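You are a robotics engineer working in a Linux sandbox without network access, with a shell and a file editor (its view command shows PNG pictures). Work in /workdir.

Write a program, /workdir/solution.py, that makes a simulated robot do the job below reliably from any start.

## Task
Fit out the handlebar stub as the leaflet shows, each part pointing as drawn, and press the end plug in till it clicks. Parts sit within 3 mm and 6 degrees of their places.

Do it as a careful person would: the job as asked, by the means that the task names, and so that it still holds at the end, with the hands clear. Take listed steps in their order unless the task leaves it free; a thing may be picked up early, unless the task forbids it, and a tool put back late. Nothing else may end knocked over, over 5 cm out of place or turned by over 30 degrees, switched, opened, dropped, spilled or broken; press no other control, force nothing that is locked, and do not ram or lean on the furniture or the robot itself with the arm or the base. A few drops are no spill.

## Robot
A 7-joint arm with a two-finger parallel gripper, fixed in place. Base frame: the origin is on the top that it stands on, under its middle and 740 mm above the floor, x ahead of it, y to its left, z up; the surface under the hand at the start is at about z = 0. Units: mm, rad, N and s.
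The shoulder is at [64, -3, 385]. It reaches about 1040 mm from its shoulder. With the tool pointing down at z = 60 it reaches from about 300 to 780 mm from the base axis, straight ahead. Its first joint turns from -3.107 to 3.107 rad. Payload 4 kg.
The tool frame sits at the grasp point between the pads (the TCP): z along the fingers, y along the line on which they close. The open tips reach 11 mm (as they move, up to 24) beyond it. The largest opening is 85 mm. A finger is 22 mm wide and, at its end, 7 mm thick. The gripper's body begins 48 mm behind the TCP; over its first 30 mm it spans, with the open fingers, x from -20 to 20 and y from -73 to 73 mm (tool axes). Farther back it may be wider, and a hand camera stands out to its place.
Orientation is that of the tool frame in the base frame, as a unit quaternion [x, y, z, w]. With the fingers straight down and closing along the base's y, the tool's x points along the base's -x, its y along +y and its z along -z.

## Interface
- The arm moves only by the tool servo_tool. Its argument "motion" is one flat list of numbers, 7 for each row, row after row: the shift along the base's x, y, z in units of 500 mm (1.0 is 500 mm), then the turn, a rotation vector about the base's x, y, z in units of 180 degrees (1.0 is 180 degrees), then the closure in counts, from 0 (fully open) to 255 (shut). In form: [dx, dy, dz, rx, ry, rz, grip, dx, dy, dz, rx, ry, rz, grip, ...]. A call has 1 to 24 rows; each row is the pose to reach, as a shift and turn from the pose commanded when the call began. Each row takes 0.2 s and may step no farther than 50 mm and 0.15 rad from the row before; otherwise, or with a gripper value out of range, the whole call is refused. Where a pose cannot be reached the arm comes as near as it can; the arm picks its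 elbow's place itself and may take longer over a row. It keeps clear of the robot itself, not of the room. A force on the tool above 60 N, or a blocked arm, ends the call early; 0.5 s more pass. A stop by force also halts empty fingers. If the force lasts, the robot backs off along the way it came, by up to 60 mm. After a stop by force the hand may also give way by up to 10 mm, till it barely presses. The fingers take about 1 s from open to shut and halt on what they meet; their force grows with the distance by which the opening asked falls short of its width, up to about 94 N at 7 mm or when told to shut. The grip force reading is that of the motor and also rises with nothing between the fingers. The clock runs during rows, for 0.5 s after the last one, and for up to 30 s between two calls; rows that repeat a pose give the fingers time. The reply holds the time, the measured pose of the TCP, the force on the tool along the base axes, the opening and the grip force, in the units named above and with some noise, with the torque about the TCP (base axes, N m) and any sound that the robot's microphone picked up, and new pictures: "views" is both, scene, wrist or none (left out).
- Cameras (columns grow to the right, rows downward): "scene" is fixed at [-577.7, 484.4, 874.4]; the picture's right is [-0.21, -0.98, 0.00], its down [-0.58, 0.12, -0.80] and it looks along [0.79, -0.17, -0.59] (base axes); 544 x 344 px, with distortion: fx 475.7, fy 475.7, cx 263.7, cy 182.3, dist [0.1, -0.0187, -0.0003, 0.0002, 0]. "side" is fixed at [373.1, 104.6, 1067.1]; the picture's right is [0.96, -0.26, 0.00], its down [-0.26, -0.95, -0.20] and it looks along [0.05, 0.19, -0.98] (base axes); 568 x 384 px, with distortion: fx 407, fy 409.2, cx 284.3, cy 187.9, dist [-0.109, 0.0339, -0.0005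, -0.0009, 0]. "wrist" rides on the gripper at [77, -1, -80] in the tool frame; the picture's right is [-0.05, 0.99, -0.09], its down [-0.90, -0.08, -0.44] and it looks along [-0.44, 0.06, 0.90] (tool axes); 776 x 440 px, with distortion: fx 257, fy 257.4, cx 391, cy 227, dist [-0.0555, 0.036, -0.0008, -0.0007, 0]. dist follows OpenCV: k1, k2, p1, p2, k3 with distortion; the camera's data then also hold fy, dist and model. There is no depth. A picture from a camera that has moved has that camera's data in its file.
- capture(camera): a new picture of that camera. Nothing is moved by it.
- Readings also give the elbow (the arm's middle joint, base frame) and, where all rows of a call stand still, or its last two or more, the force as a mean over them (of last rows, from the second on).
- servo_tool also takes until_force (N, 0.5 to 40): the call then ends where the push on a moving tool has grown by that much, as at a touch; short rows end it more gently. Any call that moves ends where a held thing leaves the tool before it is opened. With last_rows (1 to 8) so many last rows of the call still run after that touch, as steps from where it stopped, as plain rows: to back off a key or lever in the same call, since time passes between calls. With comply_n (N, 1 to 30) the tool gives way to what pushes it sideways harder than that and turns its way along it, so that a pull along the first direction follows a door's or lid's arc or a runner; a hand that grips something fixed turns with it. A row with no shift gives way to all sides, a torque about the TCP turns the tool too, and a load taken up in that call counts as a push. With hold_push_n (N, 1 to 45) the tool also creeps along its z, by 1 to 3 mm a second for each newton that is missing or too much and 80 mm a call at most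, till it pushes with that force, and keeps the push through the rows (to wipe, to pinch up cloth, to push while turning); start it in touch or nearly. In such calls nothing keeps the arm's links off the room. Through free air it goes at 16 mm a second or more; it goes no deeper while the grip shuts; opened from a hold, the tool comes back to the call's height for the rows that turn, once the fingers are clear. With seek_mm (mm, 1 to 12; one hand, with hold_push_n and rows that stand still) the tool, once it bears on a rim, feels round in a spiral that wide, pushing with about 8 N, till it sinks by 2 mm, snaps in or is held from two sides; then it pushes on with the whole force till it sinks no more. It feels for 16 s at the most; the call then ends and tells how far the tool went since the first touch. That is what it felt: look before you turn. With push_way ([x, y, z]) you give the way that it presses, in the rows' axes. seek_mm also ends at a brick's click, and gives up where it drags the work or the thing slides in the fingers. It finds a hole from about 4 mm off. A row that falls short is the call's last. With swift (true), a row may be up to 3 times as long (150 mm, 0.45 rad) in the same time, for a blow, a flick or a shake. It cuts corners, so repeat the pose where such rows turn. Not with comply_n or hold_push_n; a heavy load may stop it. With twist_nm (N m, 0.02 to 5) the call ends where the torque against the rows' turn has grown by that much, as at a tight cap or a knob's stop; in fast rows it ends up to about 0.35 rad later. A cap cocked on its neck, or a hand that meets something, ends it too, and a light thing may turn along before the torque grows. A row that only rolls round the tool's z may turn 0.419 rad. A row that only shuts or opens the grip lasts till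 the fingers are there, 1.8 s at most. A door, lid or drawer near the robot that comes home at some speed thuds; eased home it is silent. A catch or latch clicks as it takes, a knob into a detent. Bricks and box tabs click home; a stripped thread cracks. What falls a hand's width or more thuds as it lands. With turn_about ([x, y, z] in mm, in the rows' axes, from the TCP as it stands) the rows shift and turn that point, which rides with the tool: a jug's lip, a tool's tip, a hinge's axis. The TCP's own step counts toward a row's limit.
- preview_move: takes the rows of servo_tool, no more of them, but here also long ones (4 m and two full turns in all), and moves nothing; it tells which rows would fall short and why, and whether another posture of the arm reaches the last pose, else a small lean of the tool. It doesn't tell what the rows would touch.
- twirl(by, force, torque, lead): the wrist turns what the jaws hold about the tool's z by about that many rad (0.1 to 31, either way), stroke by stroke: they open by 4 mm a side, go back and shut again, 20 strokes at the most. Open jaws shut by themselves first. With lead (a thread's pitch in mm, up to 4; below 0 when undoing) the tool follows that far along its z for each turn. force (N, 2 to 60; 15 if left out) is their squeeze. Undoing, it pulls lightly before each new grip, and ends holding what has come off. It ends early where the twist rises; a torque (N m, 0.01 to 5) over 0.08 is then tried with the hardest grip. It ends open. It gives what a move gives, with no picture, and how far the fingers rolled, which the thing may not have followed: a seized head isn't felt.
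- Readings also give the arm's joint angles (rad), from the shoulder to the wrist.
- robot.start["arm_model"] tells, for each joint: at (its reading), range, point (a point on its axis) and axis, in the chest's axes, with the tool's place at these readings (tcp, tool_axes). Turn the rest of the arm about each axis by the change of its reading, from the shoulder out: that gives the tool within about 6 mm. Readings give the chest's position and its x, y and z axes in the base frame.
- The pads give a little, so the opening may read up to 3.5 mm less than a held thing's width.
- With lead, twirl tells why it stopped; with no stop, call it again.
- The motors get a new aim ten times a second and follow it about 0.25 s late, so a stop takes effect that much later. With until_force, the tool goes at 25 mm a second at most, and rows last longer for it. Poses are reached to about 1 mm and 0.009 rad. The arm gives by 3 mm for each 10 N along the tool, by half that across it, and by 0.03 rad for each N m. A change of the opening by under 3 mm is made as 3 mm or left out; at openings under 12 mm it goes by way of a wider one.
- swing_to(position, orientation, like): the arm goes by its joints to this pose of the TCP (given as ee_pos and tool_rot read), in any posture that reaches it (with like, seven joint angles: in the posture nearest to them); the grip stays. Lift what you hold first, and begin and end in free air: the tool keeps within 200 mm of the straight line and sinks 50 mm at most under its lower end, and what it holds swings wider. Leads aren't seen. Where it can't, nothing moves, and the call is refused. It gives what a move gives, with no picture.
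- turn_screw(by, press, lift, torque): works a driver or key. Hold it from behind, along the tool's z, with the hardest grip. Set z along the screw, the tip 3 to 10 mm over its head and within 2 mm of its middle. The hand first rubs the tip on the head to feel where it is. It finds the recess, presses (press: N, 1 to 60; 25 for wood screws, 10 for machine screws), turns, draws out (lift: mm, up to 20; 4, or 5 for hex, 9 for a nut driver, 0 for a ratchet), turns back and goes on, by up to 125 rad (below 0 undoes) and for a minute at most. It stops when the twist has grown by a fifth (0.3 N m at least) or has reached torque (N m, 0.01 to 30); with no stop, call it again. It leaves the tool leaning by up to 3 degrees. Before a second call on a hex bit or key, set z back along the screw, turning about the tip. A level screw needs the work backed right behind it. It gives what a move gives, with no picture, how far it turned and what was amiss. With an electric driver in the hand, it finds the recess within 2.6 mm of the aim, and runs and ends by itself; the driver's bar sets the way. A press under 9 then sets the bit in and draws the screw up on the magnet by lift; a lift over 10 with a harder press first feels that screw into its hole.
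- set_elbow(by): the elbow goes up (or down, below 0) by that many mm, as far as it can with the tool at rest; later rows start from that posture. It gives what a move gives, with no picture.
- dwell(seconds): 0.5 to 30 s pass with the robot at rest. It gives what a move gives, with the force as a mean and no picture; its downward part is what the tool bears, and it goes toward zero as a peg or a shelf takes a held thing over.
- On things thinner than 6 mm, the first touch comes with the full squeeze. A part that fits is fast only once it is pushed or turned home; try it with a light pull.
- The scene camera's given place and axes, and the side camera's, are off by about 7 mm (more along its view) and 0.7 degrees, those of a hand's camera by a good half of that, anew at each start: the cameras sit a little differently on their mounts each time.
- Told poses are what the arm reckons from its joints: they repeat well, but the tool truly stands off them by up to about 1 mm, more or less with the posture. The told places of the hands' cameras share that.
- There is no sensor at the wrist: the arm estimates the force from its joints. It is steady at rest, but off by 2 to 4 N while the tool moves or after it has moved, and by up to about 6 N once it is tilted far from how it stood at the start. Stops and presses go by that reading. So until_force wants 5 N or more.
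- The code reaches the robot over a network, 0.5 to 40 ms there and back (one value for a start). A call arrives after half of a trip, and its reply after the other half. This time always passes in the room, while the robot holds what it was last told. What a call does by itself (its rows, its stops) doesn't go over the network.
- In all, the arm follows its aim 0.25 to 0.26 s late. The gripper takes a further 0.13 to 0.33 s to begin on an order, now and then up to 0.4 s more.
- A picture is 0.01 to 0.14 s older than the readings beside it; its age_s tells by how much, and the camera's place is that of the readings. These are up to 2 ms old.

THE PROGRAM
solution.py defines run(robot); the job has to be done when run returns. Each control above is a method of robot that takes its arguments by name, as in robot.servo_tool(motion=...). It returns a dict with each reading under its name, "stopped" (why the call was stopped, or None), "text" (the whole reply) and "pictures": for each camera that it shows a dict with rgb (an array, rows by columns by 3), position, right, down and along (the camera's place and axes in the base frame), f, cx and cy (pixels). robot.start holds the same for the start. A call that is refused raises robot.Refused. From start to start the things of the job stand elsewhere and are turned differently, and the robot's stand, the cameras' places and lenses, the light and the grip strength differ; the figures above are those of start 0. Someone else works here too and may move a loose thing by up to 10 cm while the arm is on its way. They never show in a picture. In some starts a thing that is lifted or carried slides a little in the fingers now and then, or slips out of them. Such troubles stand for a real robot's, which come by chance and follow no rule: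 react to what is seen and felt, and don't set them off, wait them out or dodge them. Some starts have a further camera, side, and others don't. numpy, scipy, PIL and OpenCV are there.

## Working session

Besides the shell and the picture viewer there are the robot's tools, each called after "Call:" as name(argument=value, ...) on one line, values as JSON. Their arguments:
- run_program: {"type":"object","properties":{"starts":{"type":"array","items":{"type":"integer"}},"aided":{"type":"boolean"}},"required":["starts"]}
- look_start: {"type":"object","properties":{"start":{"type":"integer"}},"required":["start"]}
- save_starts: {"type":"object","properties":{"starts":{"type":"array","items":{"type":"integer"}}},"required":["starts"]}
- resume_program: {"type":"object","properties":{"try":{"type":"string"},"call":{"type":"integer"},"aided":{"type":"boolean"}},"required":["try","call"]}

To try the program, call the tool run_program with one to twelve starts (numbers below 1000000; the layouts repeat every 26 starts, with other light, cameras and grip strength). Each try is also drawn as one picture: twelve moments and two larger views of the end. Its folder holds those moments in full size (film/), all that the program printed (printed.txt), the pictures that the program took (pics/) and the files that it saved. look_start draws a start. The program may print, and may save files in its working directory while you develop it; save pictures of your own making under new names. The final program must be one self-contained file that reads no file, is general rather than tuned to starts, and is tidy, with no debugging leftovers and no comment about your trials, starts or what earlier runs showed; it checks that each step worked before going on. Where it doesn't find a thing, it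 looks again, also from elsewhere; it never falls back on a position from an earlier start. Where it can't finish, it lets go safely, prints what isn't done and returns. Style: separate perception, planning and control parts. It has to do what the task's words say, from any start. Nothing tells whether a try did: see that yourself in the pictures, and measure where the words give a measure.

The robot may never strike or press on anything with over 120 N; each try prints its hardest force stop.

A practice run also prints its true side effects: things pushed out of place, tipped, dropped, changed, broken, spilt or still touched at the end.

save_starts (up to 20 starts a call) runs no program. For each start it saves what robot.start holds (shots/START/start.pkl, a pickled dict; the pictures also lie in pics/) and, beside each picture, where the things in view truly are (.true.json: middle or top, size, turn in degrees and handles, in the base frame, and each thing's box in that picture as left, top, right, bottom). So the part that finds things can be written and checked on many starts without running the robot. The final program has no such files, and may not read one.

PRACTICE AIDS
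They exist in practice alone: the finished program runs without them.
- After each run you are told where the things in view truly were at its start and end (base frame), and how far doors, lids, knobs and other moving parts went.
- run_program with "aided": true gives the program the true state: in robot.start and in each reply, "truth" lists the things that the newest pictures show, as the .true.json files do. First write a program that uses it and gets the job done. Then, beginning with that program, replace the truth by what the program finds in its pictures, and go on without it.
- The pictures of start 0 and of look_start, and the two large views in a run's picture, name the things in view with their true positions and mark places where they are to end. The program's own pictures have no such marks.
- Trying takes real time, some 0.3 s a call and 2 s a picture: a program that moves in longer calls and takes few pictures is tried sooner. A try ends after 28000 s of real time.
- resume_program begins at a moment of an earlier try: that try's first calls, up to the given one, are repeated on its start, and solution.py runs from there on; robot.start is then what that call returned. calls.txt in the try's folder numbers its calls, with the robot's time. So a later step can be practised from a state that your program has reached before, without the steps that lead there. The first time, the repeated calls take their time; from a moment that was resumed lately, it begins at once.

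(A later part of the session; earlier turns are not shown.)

```bash
cd /workdir && ls src dev && grep -n 'sleeve("black"' src/b_models.py && grep -n "BY_BORE" src/*.py && grep -n "IN_HAND" src/*.py
```

```text
dev:
cal.pkl
cal28.pkl
cal28b.pkl
d.py
dims.py
e1.py
e2.py
e3.py
e4.py
e5.py
e6.py
ed.py
exp1.py
falls.py
final.py
final_v1.py
final_v2.py
fp.py
ga.py
gl.py
gs.py
gt.py
leaf.py
lg.sh
lib0.py
m1.py
m2.py
map.py
measure.py
ov.py
pics.py
rp.py
sc
sc.py
sh
shots.py
slips.py
sm.py
sol.py
sol_old5.py
src_old1
src_old2
src_old3
src_old4
src_old5
src_old6
src_old7
src_old8
src_old9
t1.py
t10.py
t100.py
t101.py
t102.py
t103.py
t104.py
t11.py
t12.py
t13.py
t14.py
t15.py
t16.py
t17.py
t18.py
t19.py
t2.py
t20.py
t21.py
t22.py
t23.py
t24.py
t25.py
t26.py
t27.py
t28.py
t29.py
t3.py
t30.py
t31.py
t32.py
t33.py
t4.py
t40.py
t41.py
t42.py
t43.py
t44.py
t45.py
t46.py
t47.py
t48.py
t49.py
t5.py
t50.py
t51.py
t52.py
t53.py
t54.py
t55.py
t56.py
t57.py
t58.py
t59.py
t6.py
t60.py
t61.py
t62.py
t63.py
t64.py
t65.py
t66.py
t67.py
t68.py
t69.py
t7.py
t70.py
t71.py
t8.py
t9.py
t90.py
t91.py
t92.py
u.py
x_cycle.py
x_deep.py
x_drop.py
x_ease.py
x_grip.py
x_grip10.py
x_grip11.py
x_grip2.py
x_grip3.py
x_grip4.py
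x_grip5.py
x_grip6.py
x_grip7.py
x_grip8.py
x_grip9.py
x_inside.py
x_inside2.py
x_low.py
x_plug.py
x_probe.py
x_rock.py
x_turned.py
x_wall.py
x_wall2.py
x_wall3.py
x_wring.py

src:
a_geometry.py
b_models.py
c_vision.py
d_find.py
e_relief.py
f_scene.py
h_plan.py
m_control.py
p_job.py
z_debug.py
132:    Shape(sleeve("black", 15, 12),
150:    "rubber grip", 96, Shape(sleeve("black", 15.5, 96)),
src/f_scene.py:63:BY_BORE = Play((1.5, 0.5, 1.5) + (1.5 * DEG,) * 3, IN_HAND.jolt, least=0.4)
src/p_job.py:211:        play = BY_BORE if grasp.in_bore else IN_HAND
src/z_debug.py:47:    _log('    follow',{PUSHED:"pushed",SQUASHED:"pushed",STANDING:'top',LYING:'lying',IN_HAND:'hand',BY_BORE:'hand',ON_STUB:'stub'}[play],part.kind.name,'' if r else 'LOST','d',_r(d@R),'rot',_r(s@R/DEG),f'sup {support(b0,views,known):.2f}>{support(b,views,known):.2f}',
src/f_scene.py:60:IN_HAND = Play((0.1,) * 3 + (0.1 * DEG,) * 3, (7, 0, 7, 0.15, 0.15, 0.15), (1.2, 0.8))
src/f_scene.py:61:PUSHED = replace(IN_HAND, jolt=(0, 0, 7, 0.05, 0.15, 0))
src/f_scene.py:62:SQUASHED = replace(IN_HAND, jolt=(0, 0, 10, 0.05, 0.15, 0), least=0.4)
src/f_scene.py:63:BY_BORE = Play((1.5, 0.5, 1.5) + (1.5 * DEG,) * 3, IN_HAND.jolt, least=0.4)
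src/p_job.py:211:        play = BY_BORE if grasp.in_bore else IN_HAND
src/z_debug.py:47:    _log('    follow',{PUSHED:"pushed",SQUASHED:"pushed",STANDING:'top',LYING:'lying',IN_HAND:'hand',BY_BORE:'hand',ON_STUB:'stub'}[play],part.kind.name,'' if r else 'LOST','d',_r(d@R),'rot',_r(s@R/DEG),f'sup {support(b0,views,known):.2f}>{support(b,views,known):.2f}',
```

```bash
cd /workdir && cat src/m_control.py
```

```text
# =============================================================================
# Control
# =============================================================================

SHUT = 1.5


class Setback(Exception):
    """A step didn't work; it may be tried again."""


class Hindered(Setback):
    """The arm didn't get where it was sent."""


class Impasse(Setback):
    """A setback that a further try seldom mends."""


class Arm:
    """Moves the arm and the fingers, and takes the pictures."""

    def __init__(self, robot):
        self.robot, self.reading = robot, robot.start
        self.kinematics, self.mount = Kinematics(robot.start), Mount()
        self.aim, self.asked_opening = self.pose, OPENINGS[-1]
        self.gripping, self.heard = False, ""

    @property
    def pose(self):
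        return Pose(Rotation.from_quat(self.reading["tool_rot"]).as_matrix(),
                    self.reading["ee_pos"])

    @property
    def joints(self):
        return np.array(self.reading["joint angles"])

    @property
    def height(self):
        return self.reading["ee_pos"][2]

    @property
    def opening(self):
        return self.reading["grip_width"]

    @property
    def squeeze(self):
        return self.reading["grip_force"]

    @property
    def held_width(self):
        """The opening with what the pads give under a light squeeze."""
        return self.opening - 0.8 + self.squeeze / 10

    @property
    def load(self):
        return self.reading["wrist_force"][2]

    @property
    def clicked(self):
        return "snap" in self.heard or "click" in self.heard

    def call(self, control, aim, **arguments):
        """Runs a control that ends at the aim. Tells whether it got there."""
        try:
            self.reading = getattr(self.robot, control)(**arguments)
        except self.robot.Refused as refusal:
            raise Hindered(f"a move was refused ({refusal})") from None
        self.heard += str(self.reading.get("heard", ""))
        arrived = not self.reading["stopped"] and self.pose.distance(aim, 60) < 3
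        self.aim = aim if arrived else self.pose
        if self.gripping and (self.squeeze < 0.4 or self.opening < SHUT):
            self.gripping = False
            raise Setback("it slipped out of the fingers")
        return arrived

    def servo(self, rows, views="none", **options):
        closure = round(np.interp(self.asked_opening, OPENINGS, COUNTS))
        motion = [[*shift / 500, *spin / np.pi, closure] for shift, spin in map(self.aim.gap, rows)]
        return self.call("servo_tool", rows[-1], motion=np.ravel(motion).tolist(), views=views,
                         **options)

    def trace(self, poses, step, **options):
        """Goes through the poses in straight lines. Tells whether nothing stopped it."""
        rows = []
        for a, b in zip([self.aim, *poses], poses):
            count = int(a.distance(b, 250) / step) + 1
            rows += [a.toward(b, (i + 1) / count) for i in range(count)]
        return all(self.servo(rows[i:i + 24], **options) for i in range(0, len(rows), 24))

    def reach(self, poses, step):
        """Goes through the poses, and makes up for ending short. Tells whether it got there."""
        return self.trace(poses, step) or not self.reading["stopped"] and self.trace(poses[-1:], 10)

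    def move(self, poses, step=25):
        if not self.reach(poses, step):
            raise Hindered("the arm didn't reach a pose")

    def feel(self, poses, force=10, step=4):
        """Goes slowly through the poses. Tells whether it ended early at a touch."""
        for _ in range(5):
            if self.trace(poses, step, until_force=force):
                return False
            before, poses = self.pose, poses[-1:]
            if self.trace(poses, step, until_force=force):
                return False
            if self.pose.distance(before, 0) < 3:
                break
        return True

    def swing(self, tool):
        for pose, joints in self.kinematics.legs(self.joints, tool):
            try:
                self.call("swing_to", pose, position=pose.p.tolist(), like=joints.tolist(),
                          orientation=Rotation.from_matrix(pose.R).as_quat().tolist())
            except Hindered:
                self.trace([pose], 20)
            if self.reading["stopped"] or self.pose.distance(pose, 60) > 12:
                raise Hindered("a swing didn't reach its end")

    def spread(self, opening):
        self.gripping, self.asked_opening = False, opening
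        if not self.servo([self.aim] * 3):
            self.servo([self.aim] * 3)

    def grip(self, width, squeezes, force):
        """Squeezes a thing by one amount after the other till it is held with the force.
        Tells whether it is held at all."""
        for opening in width - np.array(squeezes):
            if opening < self.asked_opening and self.squeeze < force:
                self.spread(opening)
        self.gripping = self.squeeze > 1.1 and SHUT < self.opening < width + 4
        return self.gripping

    def wring(self, centre, depth):
        """Sinks by a depth while turning to and fro round the vertical through a centre."""
        sways = 7.5 * DEG * np.array([1, 2, 1, 0, -1, -2, -1, 0])
        self.servo([self.aim.turned(turn(Z * sway), centre).shifted(-depth * i / len(sways) * Z)
                    for i, sway in enumerate(sways, 1)])

    def press(self, force, rows, **options):
        """Pushes straight down with the force, from where the tool stands."""
        self.servo([self.aim] * rows, hold_push_n=force, push_way=[0, 0, -1], **options)
        self.aim = self.pose

    def look(self):
        self.servo([self.aim], views="wrist")
        return View(self.reading["pictures"]["wrist"], self.mount,
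                    hand_in_sight(self.pose, self.opening))
```

```bash
cd /workdir && cat src/p_job.py
```

```text
# =============================================================================
# The job
# =============================================================================

MOST_STEPS = 50
MOST_IMPASSES = 3
MOST_CORRECTIONS = 5
MOST_OFFERS = 5

# A fitted part is set straight once it seems to be off by more than this share of its tolerance.
SAFE_SHARE = 0.53

# By how much the fingers fall short of a part's width, step by step, and the force that is enough.
FIRM_GRIP = (7, 11), 40
SOFT_GRIP = (3, 9.5, 13), 4
# By how much they open beyond the bore in an outward hold, in which they give by their springs.
OUTWARD_SPREAD = 6.5

FEELING_SPOTS = [radius * heading(yaw) for radius, first in ((0.9, 0), (1.7, 2)) for yaw in ALL_YAWS[first::4]]


@dataclass
class Hold:
    """A part in the fingers, the way by which it was taken, and how often it may still
    be offered to the tube before it is set down and taken anew."""

    part: Part
    grasp: Grasp
    source: Access
    offers: int

    @property
    def squashed(self):
        return self.part.kind.soft and not self.grasp.in_bore


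class Job:
    """Fits the parts one after the other, checking each step."""

    def __init__(self, robot):
        self.arm = Arm(robot)
        self.scene = self.hand = None
        self.target = self.way = self.hold = None
        self.stack_checked, self.impasses = True, 0
        self.shunned, self.corrected = [], []

    def planner(self, tight=False):
        return Planner(self.scene, self.hand, self.arm.kinematics, self.shunned, tight)

    # Looking round

    def views_from(self, poses):
        self.arm.spread(OPENINGS[-1])
        views = []
        for pose in poses:
            try:
                self.arm.swing(pose)
                views.append(self.arm.look())
            except Hindered:
                continue
        return views

    def survey(self):
        arm, kinematics = self.arm, self.arm.kinematics
        spots = spot_stub_feet([View(p, Mount()) for p in arm.reading["pictures"].values()])
        ahead = [520 * heading(bearing(arm.pose.p) + a * DEG) for a in (0, -35, 35, -70, 70)]
        for place in [*spots[:3], *ahead]:
            views = self.views_from(viewpoints(kinematics, place, FIRST_LOOKS))
            stub = find_stub(views, place) if views else None
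            if stub:
                views = self.views_from(viewpoints(kinematics, stub.pose.p, SURVEY)) or views
                self.scene = Scene(stub, views)
                self.hand = Hand(views[0].hand.pose.inverse() @ views[0].pose)
                return
        raise Setback("the stub wasn't found")

    def look_round(self, place, looks=SEARCH):
        planner = self.planner()
        poses = [pose for pose in viewpoints(self.arm.kinematics, place, looks)
                 if planner.over_relief([pose.shifted(-40 * Z)], OPENINGS[-1])]
        views = self.views_from(poses)
        if views:
            self.scene.find_missing(views)

    def look_for(self, parts):
        """Looks for what has left its place, and farther round if none of the parts is
        known. Returns those that are. One that is nowhere on the top may be on the tube."""
        scene = self.scene
        while scene.lost_at:
            place = scene.lost_at.pop()
            if scene.missing:
                self.look_round(place)
        for offset in [0 * Z] + [230 * heading(a * DEG) for a in range(20 * self.impasses, 360, 60)]:
            if not any(part.body for part in parts):
                self.look_round(scene.stub.pose.p + offset, SEARCH if offset.any() else SURVEY)
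        if not any(part.body for part in parts):
            self.leave_on_stub(parts[0])
            raise Impasse("it wasn't found on the top")
        return [part for part in parts if part.body]

    def check_stack(self):
        place = self.scene.stub.pose.p + self.scene.stack[-1].kind.height / 2 * Z
        views = self.views_from(viewpoints(self.arm.kinematics, place, INSPECTION))
        if not views:
            raise Setback("the stub couldn't be looked at")
        self.scene.check_stack(views)
        self.stack_checked = True

    # Moving along a planned way

    def enter(self, way):
        self.withdraw()
        self.target = way.poses[0]
        self.arm.swing(way.poses[-1])
        self.way = way

    def carry_to(self, way):
        """Enters a way with the held part, by a low route if there is one: it can't fall far from there."""
        arm, hold, source = self.arm, self.hold, self.way
        route = source and self.planner().low_route(hold.part, hold.grasp, arm.joints, source, way)
        if route and arm.reach(source.stretch(arm.height, route[0].p[2]) + route, 15):
            self.target, self.way = way.poses[0], way
        else:
            self.enter(way)

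    def stretch_to(self, rise):
        poses = self.way.poses
        return self.way.stretch(self.arm.height, min(poses[0].p[2] + rise, poses[-1].p[2]))

    def sink_to(self, height, force=10, step=4):
        """Goes straight down. Tells whether it ended early at a touch."""
        return self.arm.feel([self.arm.aim.shifted((height - self.arm.aim.p[2]) * Z)], force, step)

    def withdraw(self):
        if self.way:
            way = self.way.passing(self.arm.pose)
            *poses, top = way.stretch(self.arm.height, way.poses[-1].p[2])
            self.arm.reach([*poses, self.arm.kinematics.drawn_in(top)], 15)
            if self.arm.height < top.p[2] - 15:
                raise Hindered("the hand didn't come clear")
            self.way = None

    # Taking, carrying and letting go

    def approach(self, part, way):
        """Brings the open fingers round a part, looking at it on the way down. Returns the last view."""
        arm, scene, views, missing = self.arm, self.scene, [], self.scene.missing
        part.body = way.body
        play = ON_STUB if part in scene.stack else STANDING if part.upright else LYING
        self.enter(way)
        arm.spread(way.free_opening)
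        for rise in (200, 100, 40, 0):
            if rise >= 100 and play is not ON_STUB:
                arm.move(self.stretch_to(rise))
            elif arm.feel(self.stretch_to(rise)) and arm.height > self.way.poses[0].p[2] + 2.5:
                raise Hindered("the hand met something on its way down")
            view, before = arm.look(), part.body
            if rise >= 100:
                scene.watch(view)
            if part.body and not scene.follow(part, [view], play, earlier=views) and play is not ON_STUB:
                part.missed_at, part.close_views = (*part.missed_at, part.body.middle), (view,)
                scene.forget(part)
            if scene.missing != missing or part.body.distance_moved(way.body) > 7:
                raise Setback("things aren't where they were")
            views = [view] if part.body.distance_moved(before) > 3 else [*views, view]
            self.way = way.ending_at(part.body.pose @ way.grasp.tool)
        if arm.pose.distance(self.way.poses[0], 0) > (0.7 if way.grasp.in_bore else 2):
            arm.feel(self.way.poses[:1])
        return view

    def take(self, move):
        arm, part, way, grasp = self.arm, move.part, move.picking, move.picking.grasp
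        view = self.approach(part, way)
        hold = Hold(part, grasp, way, MOST_OFFERS * (move.purpose is Purpose.MOUNT))
        part.attempts += move.purpose is Purpose.MOUNT
        if grasp.outward:
            arm.spread(grasp.width + OUTWARD_SPREAD)
        elif not arm.grip(grasp.width, *(SOFT_GRIP if hold.squashed else FIRM_GRIP)):
            arm.spread(way.opening)
            if part not in self.scene.stack:
                part.tried += (grasp,)
                self.scene.forget(part)
            raise Hindered("the fingers didn't get hold of it")
        across = arm.pose.R[:, 1]
        centred = part.body.pose.shifted(across * (across @ (arm.pose.p - self.way.poses[0].p)))
        self.hold, hold.grasp = hold, replace(grasp, tool=centred.inverse() @ arm.pose)
        if grasp.in_bore:
            self.confirm_shape(view)
        if grasp.outward:
            arm.move(self.stretch_to(10), 2)

    def confirm_shape(self, before):
        """Lets go of a part that has lost the outline that it had in the view before."""
        part, view = self.hold.part, self.arm.look()
        standing, others = part.body, self.scene.bodies(part)
        self.check_held(view)
        if support(part.body, [view], others) < 0.75 * support(standing, [before], others):
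            self.let_go().body = standing
            raise Setback("it doesn't stay round in this grasp")

    def track_held(self):
        part = self.hold.part
        part.body = part.body.at(self.arm.pose @ self.hold.grasp.tool.inverse())
        return part

    def check_held(self, view, on_stub=False):
        """Sees how the part sits in the fingers. Tells whether it was made out."""
        part, grasp, tool = self.track_held(), self.hold.grasp, self.arm.pose
        play = BY_BORE if grasp.in_bore else IN_HAND
        if part.kind is PLUG and self.scene.on_tube(part):
            play = PUSHED
        if self.hold.squashed:
            shape = part.kind.shape.flattened(grasp.tool.R[:, 1], min(1, self.arm.held_width / grasp.width))
            part.body, play = replace(part.body, shape=shape), SQUASHED
        seen = self.scene.follow(part, [view], *([ON_STUB] if on_stub else [play, tool @ PAD_MIDDLE]))
        part.body = replace(part.body, shape=part.kind.shape)
        self.hold.grasp = replace(grasp, tool=part.body.pose.inverse() @ tool)
        return seen

    def keep_to(self, way, offset=0):
        """Fits the way to the grasp as it now is, unless that needs a new plan."""
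        tool = way.body.pose @ self.hold.grasp.tool
        higher = np.clip(tool.p[2] - way.poses[0].p[2], 0, 30)
        if tool.distance(way.poses[0].shifted(higher * Z), 100) > (13 if way.grasp.in_bore else 7):
            raise Setback("it slid in the fingers")
        self.way = way.ending_at(tool.shifted(offset))

    def let_go(self):
        part, self.hold = self.track_held(), None
        self.arm.spread(self.way.free_opening)
        return part

    def touch_down(self, sure):
        """Lowers the held part onto the top and lets it go. Unless it is sure to stand
        where the way leads, it is to be looked for."""
        arm, way, grasp = self.arm, self.way, self.hold.grasp
        early = arm.feel(self.stretch_to(3)) or arm.feel(self.stretch_to(-1), 6, 0.5)
        sure = sure and not (early and arm.height > way.poses[0].p[2] + 3)
        part = self.let_go()
        if sure and part.upright:
            part.body = way.body
        else:
            part.tried += (grasp,)
            self.scene.forget(part)

    def set_down(self, way):
        """Puts the held part on the top by a planned way, else back where it was."""
        self.carry_to(way or self.hold.source)
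        sure = way and self.check_held(self.arm.look())
        if sure:
            self.keep_to(way)
        self.arm.move(self.stretch_to(50))
        self.touch_down(sure)

    def drag(self, way):
        """Draws the held part just over the top to where the way leads."""
        arm = self.arm
        self.way, self.target = way, way.poses[0]
        if arm.feel([arm.aim.shifted(6 * Z), way.poses[0].shifted(6 * Z)], 12, 5):
            raise Hindered("it met something on the top")
        self.touch_down(True)

    # Fitting

    def confirm_hold(self, view):
        if not self.check_held(view):
            self.hold.offers = 0
            raise Setback("it isn't in the fingers as it was taken")

    def line_up(self, way):
        """Holds the part just over the tube. Returns the tool's height as they meet."""
        arm, scene = self.arm, self.scene
        rim = scene.tube_top[2] - way.body.bottom
        self.carry_to(way)
        for gap in (HEADROOM, 5):
            arm.move(self.stretch_to(rim + gap), 12)
            view = arm.look()
            self.confirm_hold(view)
            self.keep_to(way, scene.tube_offset(view))
        arm.move(self.stretch_to(rim + 4), 3)
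        return self.way.poses[0].p[2] + rim

    def thread_on(self, rim):
        """Brings the held part onto the tube's end. Tells whether it went on straight.
        An outward hold is too weak to slide it there, so it is tried spot by spot."""
        arm, part, kind = self.arm, self.hold.part, self.hold.part.kind
        above, entered = arm.aim, rim - kind.lead - 0.5
        self.sink_to(entered - 3.5, kind.push, 0.8)
        if self.hold.grasp.outward:
            for spot in FEELING_SPOTS:
                if arm.height > entered:
                    arm.move([above.shifted(spot)], 2)
                    self.sink_to(entered - 3.5, kind.push, 0.8)
        elif arm.height > entered:
            arm.press(kind.push, 3, seek_mm=4)
        self.confirm_hold(arm.look())
        return self.scene.on_tube(part) and part.body.axis[2] > np.cos(6 * DEG)

    def uncock(self):
        """Frees a part that jams on the tube: a soft one by setting it upright and wringing
        it, another by raising the side on which it is held."""
        arm, part, top = self.arm, self.hold.part, self.scene.tube_top
        self.check_held(arm.look())
        if part.kind.soft:
            arm.trace([arm.pose.turned(turn_onto(part.body.axis, unit(part.body.axis + 2 * Z)), top)], 3)
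            for depth in (5, 7):
                arm.wring(top, depth)
        else:
            hinge = unit(np.cross(arm.pose.p - part.body.pose.p, Z))
            arm.trace([arm.pose.turned(turn(hinge * 2 * DEG), part.body.pose.p)], 3)

    def lower(self):
        """Brings the held part down the tube and lets it go just over the way's end,
        since a push would turn the loose parts below."""
        arm, way = self.arm, self.way
        for _ in range(10 if self.hold.squashed else 4):
            end = max(way.poses[0].p[2], arm.height + way.body.pose.p[2] - self.track_held().body.pose.p[2])
            if arm.height < end + 4 or not self.sink_to(end + 3, 12) or arm.height < end + 20:
                self.leave_on_stub(self.let_go())
                return
            self.uncock()
        self.hold.offers = 0
        raise Setback("it stuck on the tube")

    def leave_on_stub(self, part):
        if part not in self.scene.stack:
            self.scene.stack.append(part)
        part.body, self.stack_checked = self.scene.seat(part), False

    def mount(self, way):
        self.hold.offers -= 1
        if not self.thread_on(self.line_up(way)):
            raise Setback("it didn't go onto the tube")
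        self.lower()

    def straighten(self, way):
        """Turns the held part round the tube to where the way leads. A plug or a soft part
        that only hung on the tube's end is to be put on anew."""
        self.check_held(self.arm.look(), on_stub=True)
        start, grasp, kind = self.hold.part.body.pose, self.hold.grasp, self.hold.part.kind
        end = Pose(way.body.pose.R, np.append(way.body.pose.p[:2], start.p[2] + 1))
        self.arm.feel([start.toward(end, share) @ grasp.tool for share in np.linspace(0.2, 1, 5)], 12)
        self.way = way
        if (kind is PLUG or kind.soft) and start.p[2] > self.scene.tube_top[2] - 10:
            self.hold.offers = 0 if kind.soft else MOST_OFFERS
            raise Setback("it only hung on the tube's end")
        self.lower()

    def carry_out(self, move):
        if move.purpose is Purpose.STRAIGHTEN:
            self.corrected.append(move.part)
            self.stack_checked = False
        self.take(move)
        {Purpose.MOUNT: self.mount, Purpose.SHIFT: self.set_down, Purpose.DRAG: self.drag,
         Purpose.STRAIGHTEN: self.straighten}[move.purpose](move.placing)

    def deliver(self):
        """Goes on with a part that is still held after a setback."""
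        hold = self.hold
        if hold.part in self.scene.stack:
            self.scene.stack.remove(hold.part)
        planner = self.planner()
        way = planner.mounting(hold.part, hold.grasp) if hold.offers else None
        if way and not way.blockers:
            self.mount(way)
        else:
            hold.offers = 0
            self.set_down(planner.setting_down(hold.part, hold.grasp))

    def press_plug(self):
        """Presses on the plug's cap with the tips of the shut fingers."""
        arm, plug = self.arm, self.scene.stack[-1]
        above = viewpoints(arm.kinematics, self.scene.stub.pose.p, STRAIGHT_DOWN)[0]
        home = Pose(above.R, self.scene.seat(plug).point(8 * Z) + finger_reach(0) * Z)
        self.enter(Access(plug.body, None, 0, [home, above], 0, []))
        arm.spread(0)
        self.stack_checked = False
        self.sink_to(home.p[2] + 16)
        self.sink_to(home.p[2] - 2, 8, 1)
        for force in (25, 45):
            if not arm.clicked:
                arm.press(force, 8)
        while not arm.clicked and arm.load < 52 and arm.height > home.p[2] - 3 and not arm.reading["stopped"]:
            arm.servo([arm.aim.shifted(-1.5 * Z)] * 2)
        if not arm.clicked:
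            raise Impasse("the plug didn't click")

    # The order of things

    def recover(self):
        """Takes note of a part that has slipped out, and brings the hand up. A part that
        won't come off the tube is left on it. The fingers don't feel an outward hold."""
        arm, scene = self.arm, self.scene
        if self.hold and not (arm.gripping or self.hold.grasp.outward):
            part, self.hold = self.track_held(), None
            if part in scene.stack or part in scene.due and scene.off_tube(part.body) < 15:
                self.leave_on_stub(part)
            else:
                scene.forget(part)
                self.stack_checked = False
            if self.way:
                arm.spread(self.way.opening)
        try:
            self.withdraw()
        except Hindered:
            if self.hold and scene.on_tube(self.track_held()):
                self.leave_on_stub(self.let_go())
            raise

    def correction(self):
        """The move that sets the lowest crooked part straight, or None."""
        moves = (self.planner().straightening(part) for part in self.scene.stack
                 if not self.scene.sits_well(part, SAFE_SHARE) and self.corrected.count(part) < MOST_CORRECTIONS)
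        return next(filter(None, moves), None)

    def step(self, count):
        """Does the next thing toward having so many parts fitted. Tells whether they are."""
        scene = self.scene
        self.recover()
        if self.hold:
            self.deliver()
            return False
        if scene.stack and not self.stack_checked:
            self.check_stack()
        move = self.correction()
        if not move and len(scene.stack) < count:
            parts = self.look_for(scene.due)
            move = self.planner().next_move(parts) or self.planner(tight=True).next_move(parts)
            if not move:
                self.shunned.clear()
                parts[0].attempts += 1
                scene.forget(parts[0])
                raise Impasse("the hand has no way to it")
        if move:
            self.carry_out(move)
        elif count == len(LEAFLET_ORDER) and not self.arm.clicked:
            self.press_plug()
        else:
            return True
        return False

    def fit(self, count):
        self.shunned, self.impasses, self.arm.heard = [], 0, ""
        for _ in range(MOST_STEPS):
            try:
                if self.step(count):
                    return
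            except Setback as setback:
                print(f"Step {count}, {LEAFLET_ORDER[count - 1].name}: {setback}.")
                if isinstance(setback, Hindered) and self.target:
                    self.shunned.append(self.target)
                self.impasses += isinstance(setback, Impasse)
                if self.impasses == MOST_IMPASSES:
                    break
        raise Setback("too many tries failed")

    def stand_down(self):
        """Puts down what is still held and brings the hand clear."""
        for _ in range(MOST_OFFERS):
            try:
                self.recover()
                if self.hold:
                    self.hold.offers = 0
                    self.deliver()
            except Setback as setback:
                print(f"Letting go: {setback}.")

    def run(self):
        done = 0
        try:
            self.survey()
            while done < len(LEAFLET_ORDER):
                self.fit(done + 1)
                done += 1
        except Setback as setback:
            print(f"Stopped: {setback}.")
        finally:
            self.stand_down()
        faults = [f"the {part.kind.name} doesn't seem to sit as drawn"
                  for part in (self.scene.stack[:done] if done else []) if not self.scene.sits_well(part, 0.9)]
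        faults += [f"the {kind.name} isn't fitted" for kind in LEAFLET_ORDER[done:]]
        print(f"Not done: {'; '.join(faults)}." if faults else "All parts are fitted and the plug has clicked.")


def run(robot):
    Job(robot).run()
```

```bash
cd /workdir && cat src/f_scene.py
```

```text
# =============================================================================
# Perception: the scene
# =============================================================================

ALL_DIRECTIONS = [np.sqrt(1 - z * z) * heading(2.4 * i) + z * Z
                  for i, z in enumerate(np.linspace(-0.97, 0.97, 36))]


def find_stub(views, near):
    """The stub as the hand's camera shows it round a place, or None."""
    calibrate_on_fingers(views)
    found = []
    for foot in [near, *spot_stub_feet(views)[:4]]:
        if np.linalg.norm(foot - near) < 350 and any(v.shows(foot[None])[0] for v in views):
            search = Search(STUB, 1.0, views, Palette(views, foot))
            for guess in search.guesses([foot], 0, [np.eye(3)], 2):
                stub = refine(guess, views, (10, 10, 5, 0, 0, 0.2), (5, 3, 2, 1.5))
                found.append((search.merit(stub), stub))
    merit, stub = max(found, key=lambda result: result[0], default=(0, None))
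    return stub if merit > 0.25 else None


@dataclass(eq=False)
class Part:
    """One of the leaflet's parts. It has no body while its place isn't known. Tried
    are the grasps by which it was to be stood up so far, attempts count those to mount
    it. It was missed at the places where the hand has gone for it in vain; the close
    view that showed this is kept for the next search."""

    kind: Kind
    body: Body = None
    tried: tuple = ()
    attempts: int = 0
    missed_at: tuple = ()
    close_views: tuple = ()

    @property
    def upright(self):
        return self.kind.stands(self.body.pose)

    def misses_near(self, body):
        return sum(np.linalg.norm(body.middle - place) < 25 for place in self.missed_at)


@dataclass(frozen=True)
class Play:
    """How far a part may be off along and round three axes, as a rule and after a jolt,
    the blurs with which it is fitted as a rule, and the least support that bears a fit out."""

    usual: tuple
    jolt: tuple
    blurs: tuple = (3, 2, 1.2, 0.8)
    least: float = 0.27


STANDING = Play((1.5, 1.5, 0.3, 0, 0, 2 * DEG), (10, 10, 0, 0, 0, 0.2))
LYING = Play((1.5, 1.5, 0.4, DEG, DEG, 2 * DEG), (10, 10, 0, 0, 0, 0.2))
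IN_HAND = Play((0.1,) * 3 + (0.1 * DEG,) * 3, (7, 0, 7, 0.15, 0.15, 0.15), (1.2, 0.8))
PUSHED = replace(IN_HAND, jolt=(0, 0, 7, 0.05, 0.15, 0))
SQUASHED = replace(IN_HAND, jolt=(0, 0, 10, 0.05, 0.15, 0), least=0.4)
BY_BORE = Play((1.5, 0.5, 1.5) + (1.5 * DEG,) * 3, IN_HAND.jolt, least=0.4)
ON_STUB = Play((0.2, 0.2, 0.15, 0.3 * DEG, 0.3 * DEG, 6 * DEG), (0, 0, 12, 0, 0, 0.25),
               (3, 3, 2, 2, 1.2, 0.8))


class Scene:
    """The stub, the parts and the room round them. The stack holds the fitted parts."""

    def __init__(self, stub, views):
        calibrate_on_fingers(views)
        self.palette = Palette(views, stub.pose.p)
        search = Search(STUB, 1.0, views[::2], self.palette)
        guesses = search.guesses([stub.middle], 0, [np.eye(3)], 1)
        self.stub, = calibrate(guesses or [stub], views, (5, 3, 2, 1.5, 1))
        self.relief = Relief(self.stub.pose.p)
        self.parts, self.stack = [Part(kind) for kind in LEAFLET_ORDER], []
        self.lost_at, self.clutter = [], np.zeros_like(self.relief.nearby)
        self.find_missing(views)
        found = [p for p in self.loose if p.body.axis[2] > 0.999]
        self.stub, *bodies = calibrate([self.stub] + [p.body for p in found], views, (1.5, 1, 0.7))
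        for part, body in zip(found, bodies):
            part.body = body

    @property
    def level(self):
        return self.stub.pose.p[2]

    @property
    def tube_top(self):
        return self.stub.point(TUBE_TOP * Z)

    @property
    def missing(self):
        return [part for part in self.parts if part.body is None]

    @property
    def loose(self):
        return [part for part in self.parts if part.body and part not in self.stack]

    @property
    def due(self):
        """The parts that may go on next."""
        return [part for part in self.parts
                if part not in self.stack and part.kind is LEAFLET_ORDER[len(self.stack)]]

    def bodies(self, but=None):
        return [self.stub] + [p.body for p in self.parts if p.body and p is not but]

    def seat(self, part):
        """The part's body as the leaflet draws it."""
        step = (self.stack.index(part) if part in self.stack
                else LEAFLET_ORDER.index(part.kind, len(self.stack)))
        below = sum(kind.height for kind in LEAFLET_ORDER[:step])
        height = TUBE_TOP if part.kind is PLUG else COLLAR_TOP + below
        return Body(part.kind.shape, Pose(self.stub.pose.R, self.stub.point(height * Z)),
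                    self.stub.scale)

    def overhung_by(self, part):
        """The loose parts that the hand could hardly get at once this one is fitted."""
        outline = self.seat(part).skin
        return [other for other in self.loose if other.kind is not part.kind
                and np.hypot(*(outline - other.body.middle).T[:2]).min() < 30]

    def off_tube(self, body):
        """How far the tube's end is from the line of a part's bore."""
        return np.hypot(*body.pose.local(self.tube_top)[:2])

    def on_tube(self, part):
        return self.off_tube(part.body) < 6 and part.body.bottom < self.tube_top[2] - part.kind.lead

    def yaw_on_stub(self, body):
        return bearing(body.pose.R[:, 0] @ self.stub.pose.R)

    def is_down(self, part):
        """Whether a fitted part rests on the one below. A plug need only stand straight."""
        if part.kind is PLUG:
            return part.kind.tilt(part.body.axis) < 10 * DEG
        return part.body.pose.p[2] < self.seat(part).pose.p[2] + 4

    def sits_well(self, part, share):
        """Whether a fitted part is down and points right within a share of its tolerance."""
        return self.is_down(part) and (
            part.kind.round or abs(self.yaw_on_stub(part.body)) < share * part.kind.tolerance * DEG)

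    def search_for(self, part, views, alone=True):
        return Search(part.kind.shape, self.stub.scale, views, self.palette, self.bodies(part), alone)

    def sight(self, part, body, views):
        """How many times over the views show a body of the part."""
        return sum(view.shows(body.skin, self.bodies(part)).mean() for view in views)

    def locate(self, part, views):
        """The part's body on the top, or None. It is looked for upright and fallen; in doubt
        also leaning on something, and then in front of known things too. The less likely
        a pose is, the more merit it has to show."""
        def consider(finder, places, ups, count, leeway, doubt):
            rests = [turn_onto(unit(up), Z) for up in ups]
            for guess in finder.guesses(places[:1 + 24 // len(ups)], self.level, rests, count, 3):
                body = refine(guess, views, leeway, (4, 2.5, 1.5, 1), search.known)
                if allowed[self.relief.index(body.middle)] and self.sight(part, body, views) > 1.4:
                    found.append((search.merit(body) - doubt - 0.06 * part.misses_near(body), body))
            return max(found, key=lambda result: result[0])

        views, part.close_views = [*views, *part.close_views], ()
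        search, allowed = self.search_for(part, views), self.relief.top & ~self.clutter
        seeds, found = search.seeds(self.relief.places + 8 * Z, allowed, 6), [(0.2, None)]
        consider(search, seeds, [Z], 1 if part.kind.round else 4, (5, 5, 0, 0, 0, 0.2), 0)
        score, best = consider(search, seeds, part.kind.fallen, 7, (5, 5, 0.3, 0.05, 0.05, 0.2), 0.05)
        if score < 0.42 or part.misses_near(best):
            leaning = (5, 5, 2, 0.2, 0.2, 0.2), 0.09
            score, best = consider(search, seeds, ALL_DIRECTIONS, 16, *leaning)
            if best:
                score, best = consider(self.search_for(part, views, alone=False), [best.middle],
                                       ALL_DIRECTIONS, 60, *leaning)
        return best if score > 0.33 else None

    def locate_on_stub(self, part, views):
        """The body of the part that went on last, or None. It may be at any height and
        turn, or hang cocked on the tube's end."""
        search, seat = self.search_for(part, views, alone=False), self.seat(part)
        turns = [seat.pose.R @ turn(Z * yaw) for yaw in ([0] if part.kind.round else ALL_YAWS)]
        level = [Pose(rotation, seat.pose.p + rise * Z) for rotation in turns
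                 for rise in np.arange(0, self.tube_top[2] - seat.bottom + 1, 8)]
        on_end = Pose(p=(seat.pose.p[2] - seat.bottom) * Z)
        cocked = [Pose(turn(heading(side) * tilt * DEG) @ rotation, self.tube_top - 4 * Z) @ on_end
                  for rotation in turns for side in ALL_YAWS[::2] for tilt in (12, 28, 44)]
        bodies = []
        for poses, leeway in ((level, (0.2, 0.2, 1, 0.005, 0.005, 0.2)), (cocked, (1, 1, 1, 0.1, 0.1, 0.2))):
            bodies += [refine(guess, views, leeway, (4, 2.5, 1.5, 1), search.known, guess.pose)
                       for guess in sorted(map(seat.at, poses), key=search.colour_share)[-4:]]
        return search.best(bodies, 0.33)

    def find_missing(self, views):
        """Looks for the parts that are missing, and for those that seem to have moved."""
        for view in views:
            self.relief.carve(view, self.palette)
        moved = [part for part in self.loose if self.sight(part, part.body, views) > 1.5
                 and support(part.body, views, self.bodies(part)) < 0.35]
        plainest_last = BAR_END, RING, GRIP, SHIFTER, BELL, PLUG, LEVER
        for part in sorted(self.missing + moved, key=lambda p: plainest_last.index(p.kind)):
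            part.body = self.locate(part, views) or part.body
        if not self.missing:
            self.clutter = np.isfinite(self.relief.heights(self.bodies()))

    def forget(self, part):
        self.lost_at.append(np.append(part.body.middle[:2], self.level))
        part.body = None

    def watch(self, view):
        """Forgets the loose parts in whose place the view shows the bare top."""
        for part in self.loose:
            inside, others = part.body.point(part.kind.shape.filling[::7]), self.bodies(part)
            seen = view.shows(inside, others)
            bare = sample(self.palette.read(view)[1], view.project(inside[seen]))
            if seen.mean() > 0.5 and bare.mean() > 0.6 and support(part.body, [view], others) < 0.3:
                self.forget(part)

    def follow(self, part, views, play, frame=None, earlier=()):
        """Fits a part anew, also to the earlier views unless it has had a jolt since.
        Tells whether the views bear it out, as far as they show it."""
        others = self.bodies(part)
        frame = frame or Pose(p=part.body.pose.p if part in self.stack else part.body.middle)
        if self.sight(part, part.body, views) < 0.25:
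            return True
        body = refine(part.body, [*earlier, *views], play.usual, play.blurs, others, frame)
        nudges = [0 * np.array(play.jolt)] + [sign * n for n in np.diag(play.jolt) if n.any() for sign in (-1, 1)]
        starts = [frame @ Pose(turn(n[3:]), n[:3]) @ frame.inverse() @ part.body.pose for n in nudges]
        bodies = [body] + [refine(body.at(start), views, np.maximum(np.divide(play.jolt, 4.5), play.usual),
                                  (8, 5, 3, 2, 1.2, 0.8), others, frame) for start in starts]
        shares = list(map(self.search_for(part, views, alone=False).colour_share, bodies))
        bodies = [b for b, share in zip(bodies, shares) if share > shares[0] - 0.25]
        supports = [support(b, views, others) - 0.15 * (b is not body) for b in bodies]
        if max(supports) < play.least:
            return False
        body = bodies[np.argmax(supports)]
        unspun = Pose(turn_onto(part.body.axis, body.axis) @ part.body.pose.R, body.pose.p)
        part.body = body.at(unspun) if part.kind.round else body
        return True

    def check_stack(self, views):
        """Fits the parts on the stub anew. Forgets the last one if it isn't there."""
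        last = self.stack[-1]
        for part in self.stack[:-1]:
            if not part.kind.round:
                self.follow(part, views, ON_STUB)
        self.follow(last, views, ON_STUB)
        body = (self.search_for(last, views, alone=False).best([last.body], 0.25)
                or self.locate_on_stub(last, views))
        if body:
            last.body = body
        else:
            self.forget(self.stack.pop())

    def tube_offset(self, view):
        """How far the tube's end seems to stand off its place from the arm's posture."""
        end = replace(self.stub, shape=TUBE_END)
        seen = refine(end, [view], (0.3, 0.3, 0.12, 0, 0, 0), (2.5, 1.5, 1), self.bodies()[1:])
        return seen.pose.p - end.pose.p
```

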